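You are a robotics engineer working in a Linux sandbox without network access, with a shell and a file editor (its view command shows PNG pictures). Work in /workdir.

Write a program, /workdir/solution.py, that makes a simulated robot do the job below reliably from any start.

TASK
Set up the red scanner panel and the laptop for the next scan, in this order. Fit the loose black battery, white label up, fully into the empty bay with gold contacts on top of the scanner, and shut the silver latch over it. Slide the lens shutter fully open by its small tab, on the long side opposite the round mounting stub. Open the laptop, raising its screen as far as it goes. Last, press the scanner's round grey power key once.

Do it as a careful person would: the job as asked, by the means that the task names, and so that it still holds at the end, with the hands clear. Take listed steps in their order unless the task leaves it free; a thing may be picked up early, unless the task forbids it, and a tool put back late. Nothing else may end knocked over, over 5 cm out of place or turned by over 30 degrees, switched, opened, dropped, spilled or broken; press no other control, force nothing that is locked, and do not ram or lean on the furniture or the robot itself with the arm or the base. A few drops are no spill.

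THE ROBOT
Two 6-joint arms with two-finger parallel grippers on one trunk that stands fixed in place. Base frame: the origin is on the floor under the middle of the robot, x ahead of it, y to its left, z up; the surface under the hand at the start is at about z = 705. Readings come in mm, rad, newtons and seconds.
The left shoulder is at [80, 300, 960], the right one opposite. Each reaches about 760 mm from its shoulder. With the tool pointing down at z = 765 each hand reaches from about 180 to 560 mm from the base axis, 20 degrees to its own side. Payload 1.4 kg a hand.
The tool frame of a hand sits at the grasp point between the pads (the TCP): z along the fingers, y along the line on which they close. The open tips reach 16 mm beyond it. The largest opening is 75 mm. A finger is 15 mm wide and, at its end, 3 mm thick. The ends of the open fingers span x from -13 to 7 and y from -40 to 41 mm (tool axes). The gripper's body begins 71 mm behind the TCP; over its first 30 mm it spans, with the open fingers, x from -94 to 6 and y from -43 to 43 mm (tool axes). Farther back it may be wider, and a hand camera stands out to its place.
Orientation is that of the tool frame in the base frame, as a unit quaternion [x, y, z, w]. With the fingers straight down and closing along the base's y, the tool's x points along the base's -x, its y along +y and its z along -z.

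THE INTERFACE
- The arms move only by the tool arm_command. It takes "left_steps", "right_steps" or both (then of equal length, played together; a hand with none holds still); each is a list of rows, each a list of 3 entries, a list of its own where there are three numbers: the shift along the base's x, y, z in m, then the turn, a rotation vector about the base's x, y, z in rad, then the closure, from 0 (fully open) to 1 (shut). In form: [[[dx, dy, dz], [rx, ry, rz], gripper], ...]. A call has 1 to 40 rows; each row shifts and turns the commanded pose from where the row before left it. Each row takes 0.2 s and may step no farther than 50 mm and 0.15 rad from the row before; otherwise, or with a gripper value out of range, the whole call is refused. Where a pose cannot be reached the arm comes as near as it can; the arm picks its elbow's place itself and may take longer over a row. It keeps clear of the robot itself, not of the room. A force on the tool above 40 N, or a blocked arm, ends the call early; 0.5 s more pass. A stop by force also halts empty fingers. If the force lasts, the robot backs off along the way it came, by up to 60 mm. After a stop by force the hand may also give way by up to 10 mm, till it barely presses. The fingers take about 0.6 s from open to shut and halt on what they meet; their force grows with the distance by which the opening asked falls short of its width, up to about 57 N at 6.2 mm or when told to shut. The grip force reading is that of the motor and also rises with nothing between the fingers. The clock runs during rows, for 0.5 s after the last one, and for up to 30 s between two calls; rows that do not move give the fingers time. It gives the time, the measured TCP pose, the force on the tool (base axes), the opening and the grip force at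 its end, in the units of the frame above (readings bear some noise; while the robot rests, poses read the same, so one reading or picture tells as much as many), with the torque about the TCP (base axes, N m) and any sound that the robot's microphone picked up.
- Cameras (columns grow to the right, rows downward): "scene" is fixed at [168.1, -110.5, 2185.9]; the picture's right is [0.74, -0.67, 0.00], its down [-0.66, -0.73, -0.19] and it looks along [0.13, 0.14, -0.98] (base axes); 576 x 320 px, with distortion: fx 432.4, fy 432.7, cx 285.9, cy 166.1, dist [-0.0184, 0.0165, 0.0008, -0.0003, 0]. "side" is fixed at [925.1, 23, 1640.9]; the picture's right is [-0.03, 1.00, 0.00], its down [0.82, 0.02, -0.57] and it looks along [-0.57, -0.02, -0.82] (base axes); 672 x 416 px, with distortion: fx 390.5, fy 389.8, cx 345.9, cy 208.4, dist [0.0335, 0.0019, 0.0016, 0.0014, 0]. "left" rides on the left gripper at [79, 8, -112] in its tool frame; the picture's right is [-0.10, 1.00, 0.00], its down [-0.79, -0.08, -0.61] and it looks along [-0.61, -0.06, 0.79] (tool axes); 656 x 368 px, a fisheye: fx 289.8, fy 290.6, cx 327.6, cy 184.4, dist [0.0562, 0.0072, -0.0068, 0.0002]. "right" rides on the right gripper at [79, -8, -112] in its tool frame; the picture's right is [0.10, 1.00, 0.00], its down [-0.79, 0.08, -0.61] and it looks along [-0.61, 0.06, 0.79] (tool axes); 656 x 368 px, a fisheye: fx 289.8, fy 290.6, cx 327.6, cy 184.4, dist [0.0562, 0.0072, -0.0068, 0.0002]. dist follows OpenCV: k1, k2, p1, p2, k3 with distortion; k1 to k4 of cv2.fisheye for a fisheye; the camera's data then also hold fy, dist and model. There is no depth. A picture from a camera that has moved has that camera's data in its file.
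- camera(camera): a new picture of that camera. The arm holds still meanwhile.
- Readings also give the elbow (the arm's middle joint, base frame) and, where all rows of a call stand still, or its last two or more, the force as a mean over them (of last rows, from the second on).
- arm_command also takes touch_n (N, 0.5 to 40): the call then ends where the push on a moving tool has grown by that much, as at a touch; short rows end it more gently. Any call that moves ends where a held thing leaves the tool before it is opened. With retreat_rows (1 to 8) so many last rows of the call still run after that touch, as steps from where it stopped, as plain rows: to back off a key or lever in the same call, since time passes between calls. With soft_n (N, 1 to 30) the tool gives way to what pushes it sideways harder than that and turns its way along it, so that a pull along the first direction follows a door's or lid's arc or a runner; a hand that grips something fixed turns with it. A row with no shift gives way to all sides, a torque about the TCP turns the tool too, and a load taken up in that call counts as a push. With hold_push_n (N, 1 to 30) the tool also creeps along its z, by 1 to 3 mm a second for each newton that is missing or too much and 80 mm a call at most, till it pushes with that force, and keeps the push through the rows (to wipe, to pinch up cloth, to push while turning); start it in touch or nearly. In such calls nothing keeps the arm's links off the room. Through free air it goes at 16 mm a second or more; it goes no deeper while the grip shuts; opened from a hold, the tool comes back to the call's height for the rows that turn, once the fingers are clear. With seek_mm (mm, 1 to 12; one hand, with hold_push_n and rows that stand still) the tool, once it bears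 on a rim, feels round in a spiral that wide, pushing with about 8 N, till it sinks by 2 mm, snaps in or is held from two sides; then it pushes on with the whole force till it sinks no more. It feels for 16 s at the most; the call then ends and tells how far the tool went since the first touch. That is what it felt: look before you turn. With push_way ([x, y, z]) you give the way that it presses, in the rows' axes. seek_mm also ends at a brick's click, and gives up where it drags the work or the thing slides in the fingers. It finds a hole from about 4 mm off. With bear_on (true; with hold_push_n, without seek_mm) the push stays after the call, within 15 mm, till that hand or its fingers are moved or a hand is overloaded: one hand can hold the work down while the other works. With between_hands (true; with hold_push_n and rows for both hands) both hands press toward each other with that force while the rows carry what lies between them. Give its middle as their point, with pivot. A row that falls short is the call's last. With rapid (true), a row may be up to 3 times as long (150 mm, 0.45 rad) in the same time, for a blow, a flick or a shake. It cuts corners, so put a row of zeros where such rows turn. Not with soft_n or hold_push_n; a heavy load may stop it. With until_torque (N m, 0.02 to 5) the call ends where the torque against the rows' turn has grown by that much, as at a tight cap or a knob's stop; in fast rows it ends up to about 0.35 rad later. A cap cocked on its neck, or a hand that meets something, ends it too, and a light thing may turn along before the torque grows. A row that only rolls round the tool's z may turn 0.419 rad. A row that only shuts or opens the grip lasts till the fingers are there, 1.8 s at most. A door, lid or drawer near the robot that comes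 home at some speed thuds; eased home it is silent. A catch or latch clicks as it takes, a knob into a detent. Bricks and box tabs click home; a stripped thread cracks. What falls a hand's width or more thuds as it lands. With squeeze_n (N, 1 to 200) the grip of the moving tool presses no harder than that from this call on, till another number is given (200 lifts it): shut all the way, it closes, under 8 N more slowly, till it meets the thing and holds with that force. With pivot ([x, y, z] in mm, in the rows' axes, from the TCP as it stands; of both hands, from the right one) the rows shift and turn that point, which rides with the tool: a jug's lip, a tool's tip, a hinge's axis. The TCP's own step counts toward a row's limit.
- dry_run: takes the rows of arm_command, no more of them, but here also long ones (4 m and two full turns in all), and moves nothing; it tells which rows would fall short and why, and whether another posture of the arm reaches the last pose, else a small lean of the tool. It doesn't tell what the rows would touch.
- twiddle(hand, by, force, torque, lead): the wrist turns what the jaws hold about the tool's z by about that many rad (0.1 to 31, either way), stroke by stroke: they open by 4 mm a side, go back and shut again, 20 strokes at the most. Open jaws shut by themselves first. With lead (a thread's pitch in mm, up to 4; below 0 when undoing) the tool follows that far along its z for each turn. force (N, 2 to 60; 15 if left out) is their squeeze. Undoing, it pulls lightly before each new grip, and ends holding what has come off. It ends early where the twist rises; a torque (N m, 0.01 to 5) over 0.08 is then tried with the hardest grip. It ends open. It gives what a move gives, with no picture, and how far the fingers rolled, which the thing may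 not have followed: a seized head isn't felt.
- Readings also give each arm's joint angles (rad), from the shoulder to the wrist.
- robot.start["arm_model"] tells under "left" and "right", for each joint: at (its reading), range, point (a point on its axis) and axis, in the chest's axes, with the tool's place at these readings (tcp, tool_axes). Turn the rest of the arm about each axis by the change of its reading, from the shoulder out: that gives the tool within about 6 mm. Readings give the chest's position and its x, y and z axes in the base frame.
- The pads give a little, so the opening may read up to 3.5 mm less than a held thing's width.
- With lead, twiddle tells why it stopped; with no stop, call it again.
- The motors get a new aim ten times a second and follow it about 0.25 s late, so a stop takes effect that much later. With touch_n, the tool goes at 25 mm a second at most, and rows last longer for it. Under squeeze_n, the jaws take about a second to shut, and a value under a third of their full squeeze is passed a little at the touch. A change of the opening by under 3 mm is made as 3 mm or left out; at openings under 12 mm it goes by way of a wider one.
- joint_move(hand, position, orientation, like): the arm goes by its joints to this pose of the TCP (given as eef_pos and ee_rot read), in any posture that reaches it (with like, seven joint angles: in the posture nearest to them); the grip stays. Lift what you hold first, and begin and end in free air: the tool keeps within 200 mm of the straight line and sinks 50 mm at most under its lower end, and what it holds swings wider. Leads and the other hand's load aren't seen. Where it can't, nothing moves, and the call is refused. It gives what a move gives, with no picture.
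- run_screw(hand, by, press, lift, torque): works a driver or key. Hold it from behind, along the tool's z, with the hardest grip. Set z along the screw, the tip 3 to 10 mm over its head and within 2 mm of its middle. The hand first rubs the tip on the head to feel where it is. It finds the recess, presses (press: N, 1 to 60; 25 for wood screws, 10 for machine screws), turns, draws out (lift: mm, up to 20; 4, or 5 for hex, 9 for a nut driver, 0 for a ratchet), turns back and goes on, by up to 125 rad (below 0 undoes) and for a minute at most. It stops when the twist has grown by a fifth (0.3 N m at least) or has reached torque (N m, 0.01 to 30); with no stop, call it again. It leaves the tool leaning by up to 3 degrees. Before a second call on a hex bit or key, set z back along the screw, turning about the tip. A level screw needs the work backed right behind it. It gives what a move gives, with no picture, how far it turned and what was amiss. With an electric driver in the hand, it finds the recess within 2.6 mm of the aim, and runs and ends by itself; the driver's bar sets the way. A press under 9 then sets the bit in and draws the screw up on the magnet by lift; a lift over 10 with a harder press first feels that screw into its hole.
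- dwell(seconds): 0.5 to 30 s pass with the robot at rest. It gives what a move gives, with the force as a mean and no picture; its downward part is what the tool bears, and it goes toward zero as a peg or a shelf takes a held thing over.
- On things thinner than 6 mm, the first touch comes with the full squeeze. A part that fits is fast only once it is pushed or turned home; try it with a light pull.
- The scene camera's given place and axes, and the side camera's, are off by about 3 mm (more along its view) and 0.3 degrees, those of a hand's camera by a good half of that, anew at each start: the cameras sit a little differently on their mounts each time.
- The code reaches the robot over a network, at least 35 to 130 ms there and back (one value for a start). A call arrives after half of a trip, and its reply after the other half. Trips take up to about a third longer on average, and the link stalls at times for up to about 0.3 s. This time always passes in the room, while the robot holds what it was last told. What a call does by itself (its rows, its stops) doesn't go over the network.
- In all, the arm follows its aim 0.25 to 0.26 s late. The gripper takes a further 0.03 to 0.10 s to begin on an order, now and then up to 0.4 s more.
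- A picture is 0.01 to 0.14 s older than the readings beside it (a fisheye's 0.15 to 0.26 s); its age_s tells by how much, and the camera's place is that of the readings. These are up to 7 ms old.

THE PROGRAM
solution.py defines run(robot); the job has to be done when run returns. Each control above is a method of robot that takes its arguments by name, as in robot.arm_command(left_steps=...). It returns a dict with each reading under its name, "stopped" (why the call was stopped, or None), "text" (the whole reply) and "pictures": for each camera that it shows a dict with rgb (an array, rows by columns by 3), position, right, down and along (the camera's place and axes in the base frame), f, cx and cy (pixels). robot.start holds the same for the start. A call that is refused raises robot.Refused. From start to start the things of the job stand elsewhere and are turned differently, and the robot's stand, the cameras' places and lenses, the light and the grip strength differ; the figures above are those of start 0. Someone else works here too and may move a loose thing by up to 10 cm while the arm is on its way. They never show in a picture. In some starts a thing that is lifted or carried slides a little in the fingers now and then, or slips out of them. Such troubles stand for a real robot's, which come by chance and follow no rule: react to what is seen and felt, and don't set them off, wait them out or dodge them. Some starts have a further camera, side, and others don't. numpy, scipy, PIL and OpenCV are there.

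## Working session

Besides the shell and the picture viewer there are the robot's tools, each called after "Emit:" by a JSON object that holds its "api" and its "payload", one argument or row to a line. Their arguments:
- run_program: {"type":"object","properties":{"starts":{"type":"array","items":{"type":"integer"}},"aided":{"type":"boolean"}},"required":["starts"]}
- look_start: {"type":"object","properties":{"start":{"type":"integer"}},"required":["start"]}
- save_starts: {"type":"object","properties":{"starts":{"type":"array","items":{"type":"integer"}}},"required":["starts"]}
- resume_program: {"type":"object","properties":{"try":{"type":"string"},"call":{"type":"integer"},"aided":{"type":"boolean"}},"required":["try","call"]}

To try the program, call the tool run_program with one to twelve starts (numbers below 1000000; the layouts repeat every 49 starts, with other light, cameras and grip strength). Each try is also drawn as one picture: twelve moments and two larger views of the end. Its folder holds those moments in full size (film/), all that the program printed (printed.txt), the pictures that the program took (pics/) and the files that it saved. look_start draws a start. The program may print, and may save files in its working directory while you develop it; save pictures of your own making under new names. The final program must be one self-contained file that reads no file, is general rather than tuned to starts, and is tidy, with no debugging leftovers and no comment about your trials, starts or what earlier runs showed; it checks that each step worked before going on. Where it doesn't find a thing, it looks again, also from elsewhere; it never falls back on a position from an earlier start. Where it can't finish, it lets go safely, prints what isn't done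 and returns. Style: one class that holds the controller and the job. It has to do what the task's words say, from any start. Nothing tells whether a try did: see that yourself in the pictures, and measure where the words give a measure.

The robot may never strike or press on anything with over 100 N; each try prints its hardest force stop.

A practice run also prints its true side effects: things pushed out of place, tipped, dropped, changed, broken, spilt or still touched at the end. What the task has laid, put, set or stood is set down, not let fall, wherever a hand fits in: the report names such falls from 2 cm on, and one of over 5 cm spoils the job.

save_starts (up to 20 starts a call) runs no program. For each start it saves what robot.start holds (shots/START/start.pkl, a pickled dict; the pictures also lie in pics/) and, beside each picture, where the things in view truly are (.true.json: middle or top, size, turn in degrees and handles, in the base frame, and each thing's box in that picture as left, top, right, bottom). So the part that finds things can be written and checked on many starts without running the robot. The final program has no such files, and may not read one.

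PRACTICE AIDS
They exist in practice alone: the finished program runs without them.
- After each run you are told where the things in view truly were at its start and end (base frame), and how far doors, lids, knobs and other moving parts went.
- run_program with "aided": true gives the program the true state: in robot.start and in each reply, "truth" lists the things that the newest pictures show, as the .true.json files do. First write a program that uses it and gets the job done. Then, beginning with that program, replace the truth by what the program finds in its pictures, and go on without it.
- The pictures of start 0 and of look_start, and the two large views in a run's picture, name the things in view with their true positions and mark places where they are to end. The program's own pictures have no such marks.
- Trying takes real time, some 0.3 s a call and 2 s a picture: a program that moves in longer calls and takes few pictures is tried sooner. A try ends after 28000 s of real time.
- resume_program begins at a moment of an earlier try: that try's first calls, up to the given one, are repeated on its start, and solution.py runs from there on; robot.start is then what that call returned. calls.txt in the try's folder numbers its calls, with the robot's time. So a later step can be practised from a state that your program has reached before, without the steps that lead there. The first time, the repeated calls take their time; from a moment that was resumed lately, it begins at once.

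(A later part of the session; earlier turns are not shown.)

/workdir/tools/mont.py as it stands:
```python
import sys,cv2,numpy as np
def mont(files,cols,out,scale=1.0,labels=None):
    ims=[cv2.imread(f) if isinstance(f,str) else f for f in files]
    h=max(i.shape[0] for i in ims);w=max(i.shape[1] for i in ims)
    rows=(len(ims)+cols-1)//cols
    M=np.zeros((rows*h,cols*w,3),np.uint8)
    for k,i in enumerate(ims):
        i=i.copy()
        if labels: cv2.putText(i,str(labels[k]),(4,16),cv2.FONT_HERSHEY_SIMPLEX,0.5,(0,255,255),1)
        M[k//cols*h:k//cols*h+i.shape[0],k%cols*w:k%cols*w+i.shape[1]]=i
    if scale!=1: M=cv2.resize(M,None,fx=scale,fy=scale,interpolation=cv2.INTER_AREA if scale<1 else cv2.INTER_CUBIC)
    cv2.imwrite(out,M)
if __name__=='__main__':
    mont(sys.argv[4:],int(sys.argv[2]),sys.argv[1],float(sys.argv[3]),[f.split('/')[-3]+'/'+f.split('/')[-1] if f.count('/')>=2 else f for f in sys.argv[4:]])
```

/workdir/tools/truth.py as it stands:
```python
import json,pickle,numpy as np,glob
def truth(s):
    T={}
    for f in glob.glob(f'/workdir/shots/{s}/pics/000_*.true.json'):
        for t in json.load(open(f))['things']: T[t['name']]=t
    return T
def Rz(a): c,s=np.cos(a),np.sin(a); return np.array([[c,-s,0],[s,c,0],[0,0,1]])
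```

```bash
cd /workdir; tools/lg 039_start174 039_start176 039_start194 | cut -c1-420
```

```text
/workdir/runs/039_start174; pick right pitch 40 [ 0 -20 28] ;  see 10 right ('scanner',) 0.44 19 False; 
drag scanner right [-105 0] load [-14.3 3 5.9] to [-199.9 86.5 0 0 0 -22.8] t43;  !! right 106.3 None ; 
dragged [-1.972e+02 8.170e+01 -1.000e-01 3.000e-01 -3.000e-01 -2.360e+01]; from home [-1.972e+02 8.170e+01 -1.000e-01 3.000e-01 -3; pick right pitch 10 [ 0 0 29] ; DONE fit the battery t149; latch 92 t183; DONE shut the latch t183; shutter 28.5 t213; shutter 35.0 t243; DONE open the shutter t243; 
lid 30.1 laptop [478.9 265.3 705.2 0 0 2.7] t246; 
stroke right [30 99] [-186 -242 -6.3 -69.8 -7 3.3] t246;  !! right 263.5 the arm was blocked (hand on something outside);  !! right 266.4 the arm was blocked (hand on something outside);  !! right 269.6 the arm was blocked (hand on something outside); 
lid 97.6 laptop [478.1 265.5 705 0 0 2.8] t295; 
stroke left [ 98 133] [-186 -242 -5.2 -18.8 -26.6 -173.4] t295; 
lid 129.4 laptop [478 266.4 704.9 0 0 2.6] t340; DONE open the laptop t340; display 67 [0.12 0.18 0.34] t357; DONE press the power key t357; 
drag scanner right [-132.8 7.9] load [14.7 -1.8 0 ] to [224.5 2.8 0 0 0 15.4] t357; 
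dragged [ 2.10e+02 3.73e+01 1.30e+00 1.00e-01 -2.00e-01 2.62e+01]; from home [ 7.7 35.3 -1.3 0.7 -0 3 ] t412; 
drag scanner left [ 18.9 174.5] load [ 0 -15 0] to [ 0 -30 0 0 0 -0] t412; 
dragged [ 0.4 -24.1 -0.2 0 0.1 -0.3]; from home [ 9.3 11.1 -1.7 0.5 0.2 2.7] t444; 
Mishap: no hand can get a view; 
Mishap: no hand can get a view; 
Mishap: no hand can get a view; 
Not done: open the shutter; 

/workdir/runs/039_start176; pick right pitch -30 [ 0 0 28] ;  see 9 right ('scanner',) 0.00 0 False; 
Mishap: the right hand has met something; pick right pitch -30 [ 0 0 28] ;  see 15 right ('scanner',) 0.00 0 False;  see 16 right ('scanner',) 0.00 0 False; 
drag scanner left [141.6 11] load [ 9.8 -8.3 5.1] to [ 50.1 -62.7 0 0 0 -22.8] t64; 
dragged [ 54.5 -52.6 0 0.1 -0.4 -23.4]; from home [ 54.5 -52.6 0 0.1 -0.4 -23.4] t121; pick right pitch 10 [ 0 0 29] ; pick right pitch 30 [ 0 0 29] ; DONE fit the battery t188; latch 92 t218; DONE shut the latch t218; 
drag scanner left [141.6 11] load [13.8 5 5.9] to [160 87 0 0 0 17] t218; 
dragged [ 1.375e+02 9.340e+01 2.000e-01 1.000e-01 -2.000e-01 1.300e+00]; from home [ 2.168e+02 -1.970e+01 -0.000e+00 3.000e-01 -1.; 
drag scanner left [142.4 11] load [13.8 5 5.9] to [35.7 14.3 0 0 0 3.6] t262;  see 41 left ('scanner',) 0.00 0 False; 
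dragged [ 0.1 -0.4 0 -0.2 -0.2 0 ]; from home [ 2.167e+02 -2.010e+01 0.000e+00 1.000e-01 -2.000e-01 -2.230e+01] t277; 
drag scanner left [142.4 11] load [13.8 5 5.9] to [35.7 14.3 0 0 0 3.6] t277;  see 45 left ('scanner',) 0.00 0 False; 
dragged [-0 -0 -0.1 -0.2 -0.1 -0 ]; from home [ 2.166e+02 -2.010e+01 -1.000e-01 -2.000e-01 -2.000e-01 -2.230e+01] t292; shutter 35.0 t323; DONE open the shutter t323; 
lid 29.3 laptop [481.4 269.1 705.6 -0 -0 2.2] t333; 
stroke right [29 93] [-186 -242 -6.5 16.8 100.7 141.9] t333;  see 59 side ('laptop',) 0.70 40 False; 
lid 93.5 laptop [481.1 268.4 705.7 -0 0 2.2] t375; 
stroke left [ 94 133] [-124 -242 -5.3 -18.3 -32.8 -173 ] t375;  see 61 side ('laptop',) 0.67 38 False;  see 64 side ('laptop',) 0.72 41 False; 
lid 127.7 laptop [481.4 270.2 705.5 -0 0 2.2] t416; DONE open the laptop t416; 
drag scanner right [ 139.1 46] load [ 3.2 11.9 4.9] to [ 4.9 26.3 0 0 0 8.8] t416; 
dragged [ 7.9 25.9 0.7 0.3 -0.4 8.9]; from home [ 2.349e+02 1.500e+00 6.000e-01 -2.000e-01 -7.000e-01 -1.330e+01] t446; display 72 [0.12 0.12 0.24] t468; DONE press the power key t468; 
drag scanner left [136.6 -25] load [-13.5 -3.4 0 ] to [-162.6 3.4 0 0 0 -30.4] t468; 
dragged [-1.345e+02 1.350e+01 -2.000e-01 1.000e-01 -3.000e-01 -3.220e+01]; from home [107.1 44.4 -0.2 -0 -0.8 -45.2] t511; 
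drag scanner right [ 22.5 175.9] load [ -3.5 -13.9 0 ] to [ -9.1 -135.3 0 0 0 20.3] t511; 
dragged [ -16 -135.5 0.6 0.2 0.3 14.5]; from home [ -0.1 -40 -1.1 0.3 -0.1 -30.5] t563; 
drag scanner left [138.3 120] load [-9.6 2.4 0 ] to [-29.9 3.1 0 0 0 16.3] t563;  !! left 586.1 F 40 N; 
dragged [-31.9 1.3 -0.1 -0.1 0.1 11.5]; from home [-26.9 -22.4 -1 0.2 -0.1 -19 ] t603; shutter 2.0 t606; 
drag scanner left [141.6 13] load [13.9 5 5.9] to [214.8 128.1 0 0 0 21.6] t606;  !! left 657.0 None ; 
dragged [ 2.167e+02 9.600e+01 8.000e-01 -1.000e-01 -1.000e-01 1.940e+01]; from home [ 2.088e+02 -1.900e+00 0.000e+00 -0.000e+00 -2; shutter 35.0 t688; 
All is done.; 

/workdir/runs/039_start194; pick right pitch 30 [ 0 -10 29] ;  see 10 right ('battery',) 0.70 23 False;  see 10 right ('battery',) 0.55 17 False; 
drag scanner right [141.6 11] load [13.2 -4.8 5.6] to [118.4 -74.5 0 0 0 -24.3] t47; 
dragged [ 1.136e+02 -6.610e+01 6.000e-01 1.000e-01 -1.000e-01 -2.550e+01]; from home [ 1.136e+02 -6.610e+01 6.000e-01 1.000e-01 -1; pick right pitch 0 [ 0 0 28] ;  see 16 right ('battery',) 0.72 26 False; pick right pitch 10 [ 0 0 29] ;  see 20 right ('battery',) 0.62 20 False; pick right pitch 30 [ 0 0 29] ; DONE fit the battery t192; latch 92 t228; DONE shut the latch t228; 
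drag scanner right [ 140.7 11] load [13.8 5 5.9] to [104.2 49.4 0 0 0 10.8] t228; 
dragged [96.3 30.6 -0.2 -0.3 -0.3 6.3]; from home [ 2.13e+02 -8.10e+01 1.40e+00 -0.00e+00 -1.00e-01 -1.91e+01] t266; shutter 34.5 t298; DONE open the shutter t298; 
lid 30.1 laptop [478.4 266.4 705.1 0 0 2.5] t304; 
stroke right [30 99] [-186 -242 -6.3 -69.8 -7.2 3.4] t304;  !! right 314.4 the arm was blocked (hand on something outside);  !! right 317.2 the arm was blocked (hand on something outside);  !! right 326.0 the arm was blocked (hand on something outside);  !! right 328.8 the arm was blocked (hand on something outside);  !! right 331.9 the arm was blocked (hand on something outside);  see 42 side ('laptop',) 0.94 17 Fal
lid 55.2 laptop [478.2 265.3 705.5 0 0 2.6] t339; 
stroke left [ 55 133] [ -62 -242 -7.4 47.5 63.4 153.9] t339; 
lid 129.8 laptop [477.2 267.5 703.5 0 0 2.6] t402; DONE open the laptop t402; display 72 [0.15 0.16 0.34] t424; DONE press the power key t424; 
drag scanner left [136.6 -25] load [-13.5 -3.4 0 ] to [-170.9 5.9 0 0 0 -32 ] t424;  !! left 449.0 F 40 N;  !! left 452.5 F 40 N;  !! left 459.6 F 40 N; 
dragged [-144.6 23.2 0 -0 -0 -35.2]; from home [ 83.7 -13 1 0.3 -0.2 -53.6] t478; 
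drag scanner right [-17.5 176] load [ -3 -12.1 0 ] to [ -2.6 -75 0 0 0 24 ] t478; 
dragged [-10.9 -81.2 0.7 0.4 0.5 15.6]; from home [ 12.1 -52.8 1.1 0.5 0.2 -38.1] t528; 
drag scanner right [138.3 120] load [-9.6 2.4 0 ] to [-42.8 1.8 0 0 0 23.3] t528; 
dragged [-48 0.4 -0.1 -0.5 -0.2 17.4]; from home [-25.6 -23 1.2 -0.1 0.2 -20.7] t558; shutter 0.0 t561; 
drag scanner right [141.6 11] load [13.8 5 5.9] to [190 111.1 0 0 0 20.6] t561; 
dragged [188.3 85.3 1.1 0.4 -0.3 16.9]; from home [ 1.804e+02 -9.500e+00 1.300e+00 3.000e-01 -1.000e-01 -3.700e+00] t620; shutter 35.5 t648; 
All is done.; 
```

```bash
cd /workdir; tools/pr 039_start155 200 | head -60
```

```text
/workdir/runs/039_start155
  detect scene scanner True
  detect scene laptop True
DONE find the scanner and the laptop t8
  see 6 right ('scanner',) 0.92 90 True
pick right pitch 0 [ 0.  0. 28.] battery at [ 3.504e+02 -1.506e+02  7.051e+02 -0.000e+00  0.000e+00 -3.000e-01]
  see 7 right ('scanner',) 0.99 115 True
  see 8 right ('scanner',) 0.86 70 True
  see 8 right ('battery',) 1.00 36 True
  see 9 right ('scanner',) 0.82 40 True
  see 9 right ('battery',) 1.00 36 True
  see 10 right ('battery',) 1.00 36 True
  see 10 right ('scanner',) 0.80 41 True
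  see 11 right ('battery',) 1.00 36 True
  see 11 right ('scanner',) 1.00 44 True
Mishap: a pose is out of reach
set down at [-150.   120.     0.     0.     0.     0.3]
  see 12 right ('battery',) 1.00 36 True
  see 12 right ('scanner',) 0.93 52 True
  HEARD 38.5 thud, thud
  see 14 scene ('scanner',) 0.87 124 True
  see 14 side ('scanner',) 0.95 105 True
  see 16 scene ('laptop',) 0.96 45 True
  see 16 side ('laptop',) 0.93 51 True
pick right pitch 10 [ 0.  0. 29.] battery at [ 4.822e+02 -3.032e+02  7.037e+02 -0.000e+00 -3.000e-01  7.710e+01]
  see 17 right ('scanner',) 0.98 65 True
  see 17 right ('battery',) 0.08 3 False
  detect right battery False
  detect right battery False
  see 18 right ('scanner',) 1.00 16 True
  detect right battery False
  detect right battery False
  detect scene battery False
  detect side battery False
  see 21 right ('scanner',) 0.99 108 True
  detect right battery False
  detect right battery False
  see 22 right ('scanner',) 0.00 0 False
  detect right battery False
  detect right battery False
  see 23 right ('scanner',) 0.00 0 False
  detect right battery False
  detect right battery False
  see 24 right ('scanner',) 0.94 50 True
  detect right battery False
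  detect right battery False
  see 25 right ('scanner',) 0.00 0 False
  detect right battery False
  detect right battery False
  see 26 right ('scanner',) 0.00 0 False
  detect right battery False
  detect right battery False
  see 27 right ('scanner',) 1.00 98 True
  detect right battery False
  detect right battery False
Mishap: the battery is not to be seen
  see 29 scene ('scanner',) 0.89 126 True
  see 29 side ('scanner',) 0.95 106 True
  see 31 scene ('laptop',) 0.94 44 True
  see 31 side ('laptop',) 0.93 51 True
```

View /workdir/runs/039_start155/film.png

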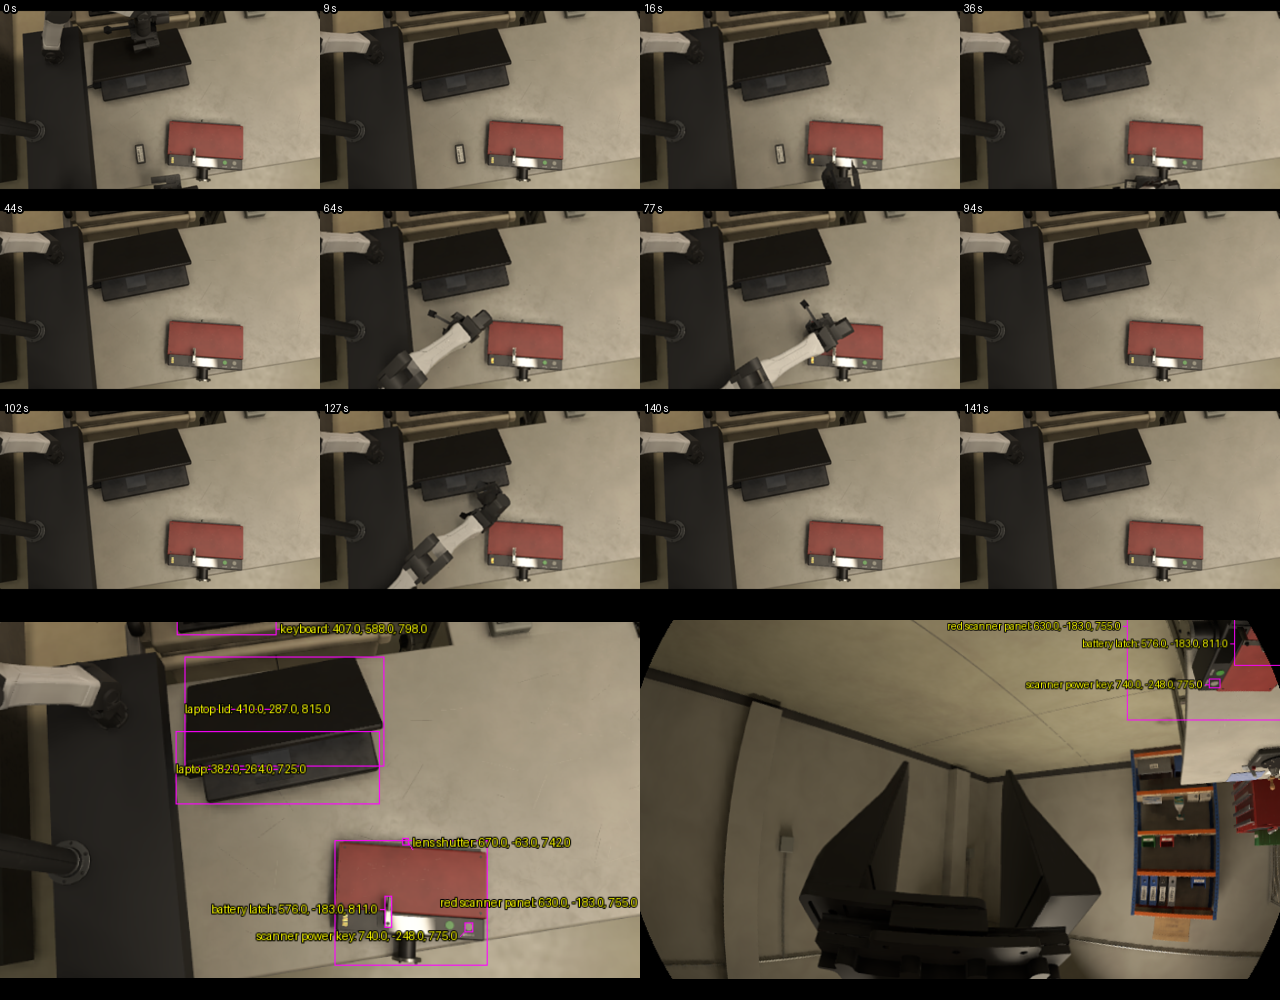

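```bash
cd /workdir; cat tools/off.py; tools/pr 039_start183 200 | sed -n '/DONE open the laptop/,$p' | head -90
```

```text
import sys,pickle,time; sys.path.insert(0,'/workdir/tools')
from sol import *
import sol
from truth import truth
from mont import mont
class Fake:
    def __init__(s,start): s.start=start; s.pics=dict(start['pictures'])
    def camera(s,camera): return {'pictures':{camera:s.pics[camera]}}
def shot(s): return ScanSetup(Fake(pickle.load(open(f'/workdir/shots/{s}/start.pkl','rb'))))
def true_frames(T):
    if not isinstance(T,dict): T=truth(T)
    P=lambda t:shift(*t['centre'][:2],TABLE)@turn('z',t['yaw']*DEG)
    return dict(scanner=P(T['red scanner panel']),battery=P(T['battery pack']),laptop=P(T['laptop'])@shift(30.3,137.65))
def diff(A,B): D=inverse(B)@A; return np.round([*D[:3,3],heading(D)/DEG],1)
def draw(j,view,names,k=1,g=0.6,crop=None):
    im=cv2.resize((255*(view['rgb'][...,::-1]/255.)**g*(0.75+0.25*view['free'][...,None])).astype(np.uint8),None,fx=k,fy=k,interpolation=cv2.INTER_CUBIC)
    for n in names:
        e,px,nn,sc=j.visible_edges(view,EDGES[n],j.state)
        if not len(e): continue
        off,c=find_edges(view,e['colour'],px,nn,np.full(len(e),2.5))
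        for p,o,cc in zip(px,off,c): cv2.circle(im,np.int32(np.round(((p+.5)*k-.5)*8)).tolist(),9,(0,255,0) if cc>0.035 and abs(o)<1.5 else (255,80,0),-1,cv2.LINE_AA,3)
    return im
def load(run): return pickle.load(open(f'/workdir/runs/{run}/views.pkl','rb'))
def restore(d):
    """(job, view) as they were when the picture was taken"""
    j=ScanSetup.__new__(ScanSetup); j.__dict__.update({k:x for k,x in pickle.loads(pickle.dumps(d)).items() if k!='pic'})
    if 'read' not in d: j.take_readings(j.readings)
    if d['pic'] is None: return j,None
    v=dict(d['pic']); v['planes']=colour_planes(v['rgb']); v['free']=j.free_pixels(v); return j,v
def ortho(j,view,frame,o,ex,ey,ur,vr,k=5,g=0.45,step=10):
    us=np.arange(ur[0],ur[1],1/k); vs=np.arange(vr[1],vr[0],-1/k); U,W=np.meshgrid(us,vs)
    P=np.array(o,float)+U[...,None]*np.array(ex,float)+W[...,None]*np.array(ey,float)
    im=cv2.remap(view['rgb'],project(view,carry(inverse(j.camera_frame(view))@frame,P.reshape(-1,3))).reshape(U.shape+(2,)).astype(np.float32),None,cv2.INTER_CUBIC)
    im=im[...,::-1].astype(np.float32); im=(255*np.clip(im/max(np.percentile(im,97),1),0,1)**g).astype(np.uint8).copy()
    for u in range(int(np.ceil(ur[0]/step))*step,int(ur[1]),step):
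        x=int((u-ur[0])*k); cv2.putText(im,str(u),(x-10,im.shape[0]-4),0,0.35,(255,0,0))
        for w in range(int(np.ceil(vr[0]/step))*step,int(vr[1]),step): cv2.circle(im,(x,int((vr[1]-w)*k)),1,(0,255,0),-1)
    for w in range(int(np.ceil(vr[0]/step))*step,int(vr[1]),step): cv2.putText(im,str(w),(0,int((vr[1]-w)*k)+3),0,0.35,(255,0,0))
    return im
DONE open the laptop t243
  see 39 right ('scanner',) 0.99 83 True
  see 40 right ('scanner',) 0.91 67 True
key 16 r t256 err [-0.7 -0.2 12.8] [-0.   0.3 -0. ] F [-5.0, -2.5, -1.4] w 0.0 37.8
  HEARD 259.0 click
key r t259 err [ 0.4  1.1 -1.3] [-0.  -0.4  0.1] F [-0.9, -1.7, 6.1] w 0.0 38.2
key r t260 err [-34.6 -16.5  83.1] [-2.8  4.6 -0. ] F [-0.8, -0.6, -0.6] w 0.0 37.5
  see 41 right ('scanner',) 1.00 42 True
display 66 [0.08 0.11 0.24] t262
DONE press the power key t262
drag scanner right hold [138.3 -25.   51.8 -87.3 -87.3  55.6] load [-13.5  -3.4   0. ] to [-68.5  -9.1   0.    0.    0.  -12.8] t262
  see 42 right ('scanner',) 0.85 46 True
push 13/3 of 82 11.2 N soft 2.0 w 0.0 r t276 err [-1.2  4.9  3.8] [ 2.4 -0.7  1.6] F [-7.9, -0.3, -1.3] w 0.0 36.5
push 25/27 of 82 6.1 N soft 2.0 w 0.5 r t277 err [-2.1 10.4  3.3] [ 0.4 -0.6  1. ] F [-13.8, -0.2, 5.4] w 0.0 37.4
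push 42/39 of 82 7.1 N soft 2.0 w 1.0 r t279 err [-1.8  8.8  3.7] [ 1.2 -1.   1. ] F [-10.7, -0.7, 4.4] w 0.0 37.4
push 50/56 of 82 5.6 N soft 2.0 w 1.5 r t280 err [-2.  13.2  3.8] [-0.2 -0.3  0.6] F [-14.8, 0.8, 6.0] w 0.0 37.6
push 67/64 of 82 8.5 N soft 2.1 w 2.0 r t281 err [-0.7 10.1  4.9] [ 1.6 -1.1  1.3] F [-12.4, 0.1, 4.9] w 0.0 37.8
push 69/72 of 82 7.1 N soft 2.2 w 2.5 r t282 err [-0.8 12.   4.8] [ 0.6 -0.1  1. ] F [-14.1, 0.4, 7.5] w 0.0 37.9
push 71/72 of 82 8.5 N soft 2.1 w 3.1 r t283 err [-1.4 11.6  4.3] [ 0.5 -0.6  0.9] F [-14.6, 0.0, 7.2] w 0.0 37.5
push 71/74 of 82 9.0 N soft 2.2 w 3.6 r t284 err [-0.8 11.7  4.1] [ 0.4 -0.1  0.5] F [-15.6, 0.6, 8.5] w 0.0 37.1
push 82/74 of 82 11.9 N soft 2.2 w 4.1 r t285 err [2.1 6.  5.6] [ 2.7 -1.5  1.4] F [-10.1, 2.9, 5.8] w 0.0 37.7
  see 44 scene ('scanner',) 0.85 94 True
  see 44 side ('scanner',) 0.88 111 True
  see 45 right ('scanner',) 0.95 99 True
dragged [-56.1  22.3   1.2  -0.1  -0.2 -17.8]; from home [ 23.1  37.5  -1.3  -0.6  -0.7 -12.7] t292
drag scanner right hold [-12.7 176.   46.8 112.  -30.  -19.1] load [ -3.  -12.1   0. ] to [ -5.3 -40.8   0.    0.    0.   13.1] t292
  see 46 right ('scanner',) 0.71 12 False
push 5/3 of 68 9.9 N soft 2.1 w 0.0 r t306 err [-0.4  1.8  1.8] [ 0.5 -1.   0.2] F [-9.8, -7.7, 2.4] w 0.0 37.3
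push 18/15 of 68 9.0 N soft 2.2 w 0.3 r t307 err [-0.6  2.6  1.2] [ 0.5 -0.8  0.2] F [-9.5, -5.0, 3.8] w 0.0 37.6
push 32/32 of 68 7.6 N soft 2.3 w 0.4 r t308 err [-1.6  3.2  1.8] [ 1.2 -0.4  0.8] F [-9.4, -5.2, 4.3] w 0.0 37.4
push 46/46 of 68 7.6 N soft 2.5 w 0.7 r t310 err [-2.   3.8  1.6] [ 1.6 -0.2  1.1] F [-9.7, -7.4, 4.5] w 0.0 37.5
push 54/58 of 68 7.6 N soft 2.5 w 0.9 r t311 err [-1.6  3.3  1.9] [2.1 0.1 1.7] F [-11.0, -7.0, 4.9] w 0.0 38.0
push 54/58 of 68 9.2 N soft 2.5 w 1.2 r t312 err [-1.5  3.6  1.9] [2.2 0.1 1.8] F [-11.4, -10.1, 4.6] w 0.0 37.2
push 63/57 of 68 12.3 N soft 2.7 w 1.4 r t313 err [-3.7  5.7  2.6] [ 1.  -0.8  0.2] F [-7.4, -9.0, 2.3] w 0.0 37.7
push 66/66 of 68 10.0 N soft 2.7 w 1.7 r t314 err [-2.8  5.8  2. ] [ 1.8 -0.2  1.5] F [-12.2, -7.6, 5.5] w 0.0 38.0
push 67/68 of 68 10.0 N soft 2.7 w 2.0 r t315 err [-3.2  5.2  2. ] [1.8 0.3 1.6] F [-11.4, -8.6, 6.0] w 0.0 37.4
  see 48 scene ('scanner',) 0.87 97 True
  see 48 side ('scanner',) 0.88 97 True
  see 49 right ('scanner',) 0.96 97 True
dragged [ -5.7 -45.7  -0.3   0.2   0.5  10.4]; from home [ 7.5 -5.8 -1.3 -0.4 -0.2 -2.3] t320
  see 50 right ('scanner',) 0.88 72 True
shutter 0.5 t322
drag scanner right hold [142.4  11.5  48.  155.9  -0.  -90. ] load [13.8  5.   5.9] to [87.7 39.8  0.   0.   0.   8.8] t322
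  see 51 right ('scanner',) 0.00 0 False
push 6/3 of 101 12.7 N soft 1.8 w 0.0 r t336 err [ 0.3 -2.6 -0.9] [-0.2  0.3 -0.6] F [10.7, -0.3, 0.0] w 7.4 52.0
push 19/18 of 101 11.0 N soft 1.8 w 0.0 r t337 err [  2.6 -11.6  -1.4] [-0.3 -0.  -1.8] F [13.1, -2.0, -1.8] w 7.4 52.2
push 35/33 of 101 10.4 N soft 1.8 w 0.0 r t338 err [  3.2 -15.   -1.6] [-0.6 -0.2 -2.8] F [12.1, -3.6, -3.8] w 7.4 52.0
push 52/49 of 101 9.4 N soft 1.9 w 0.0 r t340 err [  3.6 -13.4  -2.3] [-0.4 -0.2 -3.3] F [11.1, -0.9, -2.0] w 7.0 52.2
push 68/66 of 101 7.8 N soft 1.9 w 0.0 r t341 err [  3.2 -12.3  -1.7] [-0.2 -0.1 -3.4] F [10.4, 0.3, -3.1] w 7.0 51.8
push 84/82 of 101 6.7 N soft 1.9 w 0.0 r t342 err [  3.7 -11.4  -2. ] [-0.  -0.3 -3.2] F [10.1, 0.2, -3.0] w 7.4 52.0
push 93/91 of 101 5.7 N soft 1.9 w 0.0 r t343 err [  4.1 -11.2  -2.1] [ 0.1 -0.3 -3. ] F [9.4, 0.1, -2.4] w 7.4 51.5
push 96/96 of 101 4.7 N soft 1.9 w 0.0 r t344 err [  3.5 -10.3  -2.1] [ 0.3 -0.3 -3. ] F [9.7, -0.6, -3.7] w 7.4 51.8
push 100/99 of 101 4.7 N soft 2.0 w 0.0 r t345 err [  3.6 -10.5  -2.1] [ 0.4 -0.2 -2.9] F [9.9, -2.5, -3.7] w 7.4 52.0
  see 53 scene ('scanner',) 0.89 125 True
  see 53 side ('scanner',) 0.86 95 True
  see 54 right ('scanner',) 1.00 91 True
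dragged [75.6 28.6 -0.2  0.  -0.3  3.2]; from home [84.1 19.7 -1.7 -0.4 -0.5  0.9] t355
  see 55 right ('scanner',) 0.75 36 True
  see 56 right ('scanner',) 0.72 38 True
push 3/3 of 42 0.0 N soft 7.6 w 0.0 r t368 err [ 0.4 -0.4  0.3] [-0.1  0.1  0. ] F [0.7, 1.7, -1.4] w 0.0 36.3
push 9/9 of 42 0.0 N soft 7.6 w 0.1 r t369 err [-0.2 -0.2 -0.6] [-0.   0.1  0. ] F [2.5, 2.9, -2.3] w 0.0 37.1
push 21/21 of 42 0.0 N soft 7.5 w -0.1 r t370 err [0.  0.2 0.5] [-0.1 -0.1 -0.2] F [3.3, 4.2, -2.4] w 0.0 37.2
push 32/32 of 42 0.0 N soft 7.5 w 0.1 r t371 err [0.9 0.2 0.7] [-0.  -0.1 -0.2] F [2.4, 2.8, -1.3] w 0.0 36.4
push 34/35 of 42 0.0 N soft 7.5 w 0.2 r t372 err [ 1.  -0.5  0.7] [ 0.1 -0.2 -0.3] F [2.3, 2.6, -1.0] w 0.0 36.7
push 34/37 of 42 0.1 N soft 7.5 w 0.4 r t373 err [ 1.6 -1.  -0.2] [ 0.5 -0.7 -0.2] F [1.7, 3.4, -2.4] w 0.0 36.5
push 36/37 of 42 2.0 N soft 7.5 w 0.4 r t374 err [ 0.8 -0.4 -0.5] [ 0.3 -0.4 -0.2] F [4.6, 5.0, -1.9] w 0.0 36.2
push 36/39 of 42 2.2 N soft 7.5 w 0.2 r t376 err [ 1.2 -0.7  1. ] [ 0.4 -0.8 -0.2] F [2.9, 5.6, -2.0] w 0.0 36.6
push 37/39 of 42 4.1 N soft 7.5 w 0.5 r t377 err [ 1.  -0.1  0.5] [ 0.4 -0.5 -0.1] F [1.4, 5.2, 1.3] w 0.0 36.8
push 37/40 of 42 5.8 N soft 7.5 w 0.6 r t378 err [ 0.7 -0.5 -0.6] [ 0.5 -0.6 -0.1] F [3.0, 8.2, 1.1] w 0.0 36.8
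  see 57 right ('scanner',) 1.00 57 True
shutter 36.0 t383
All is done.
```

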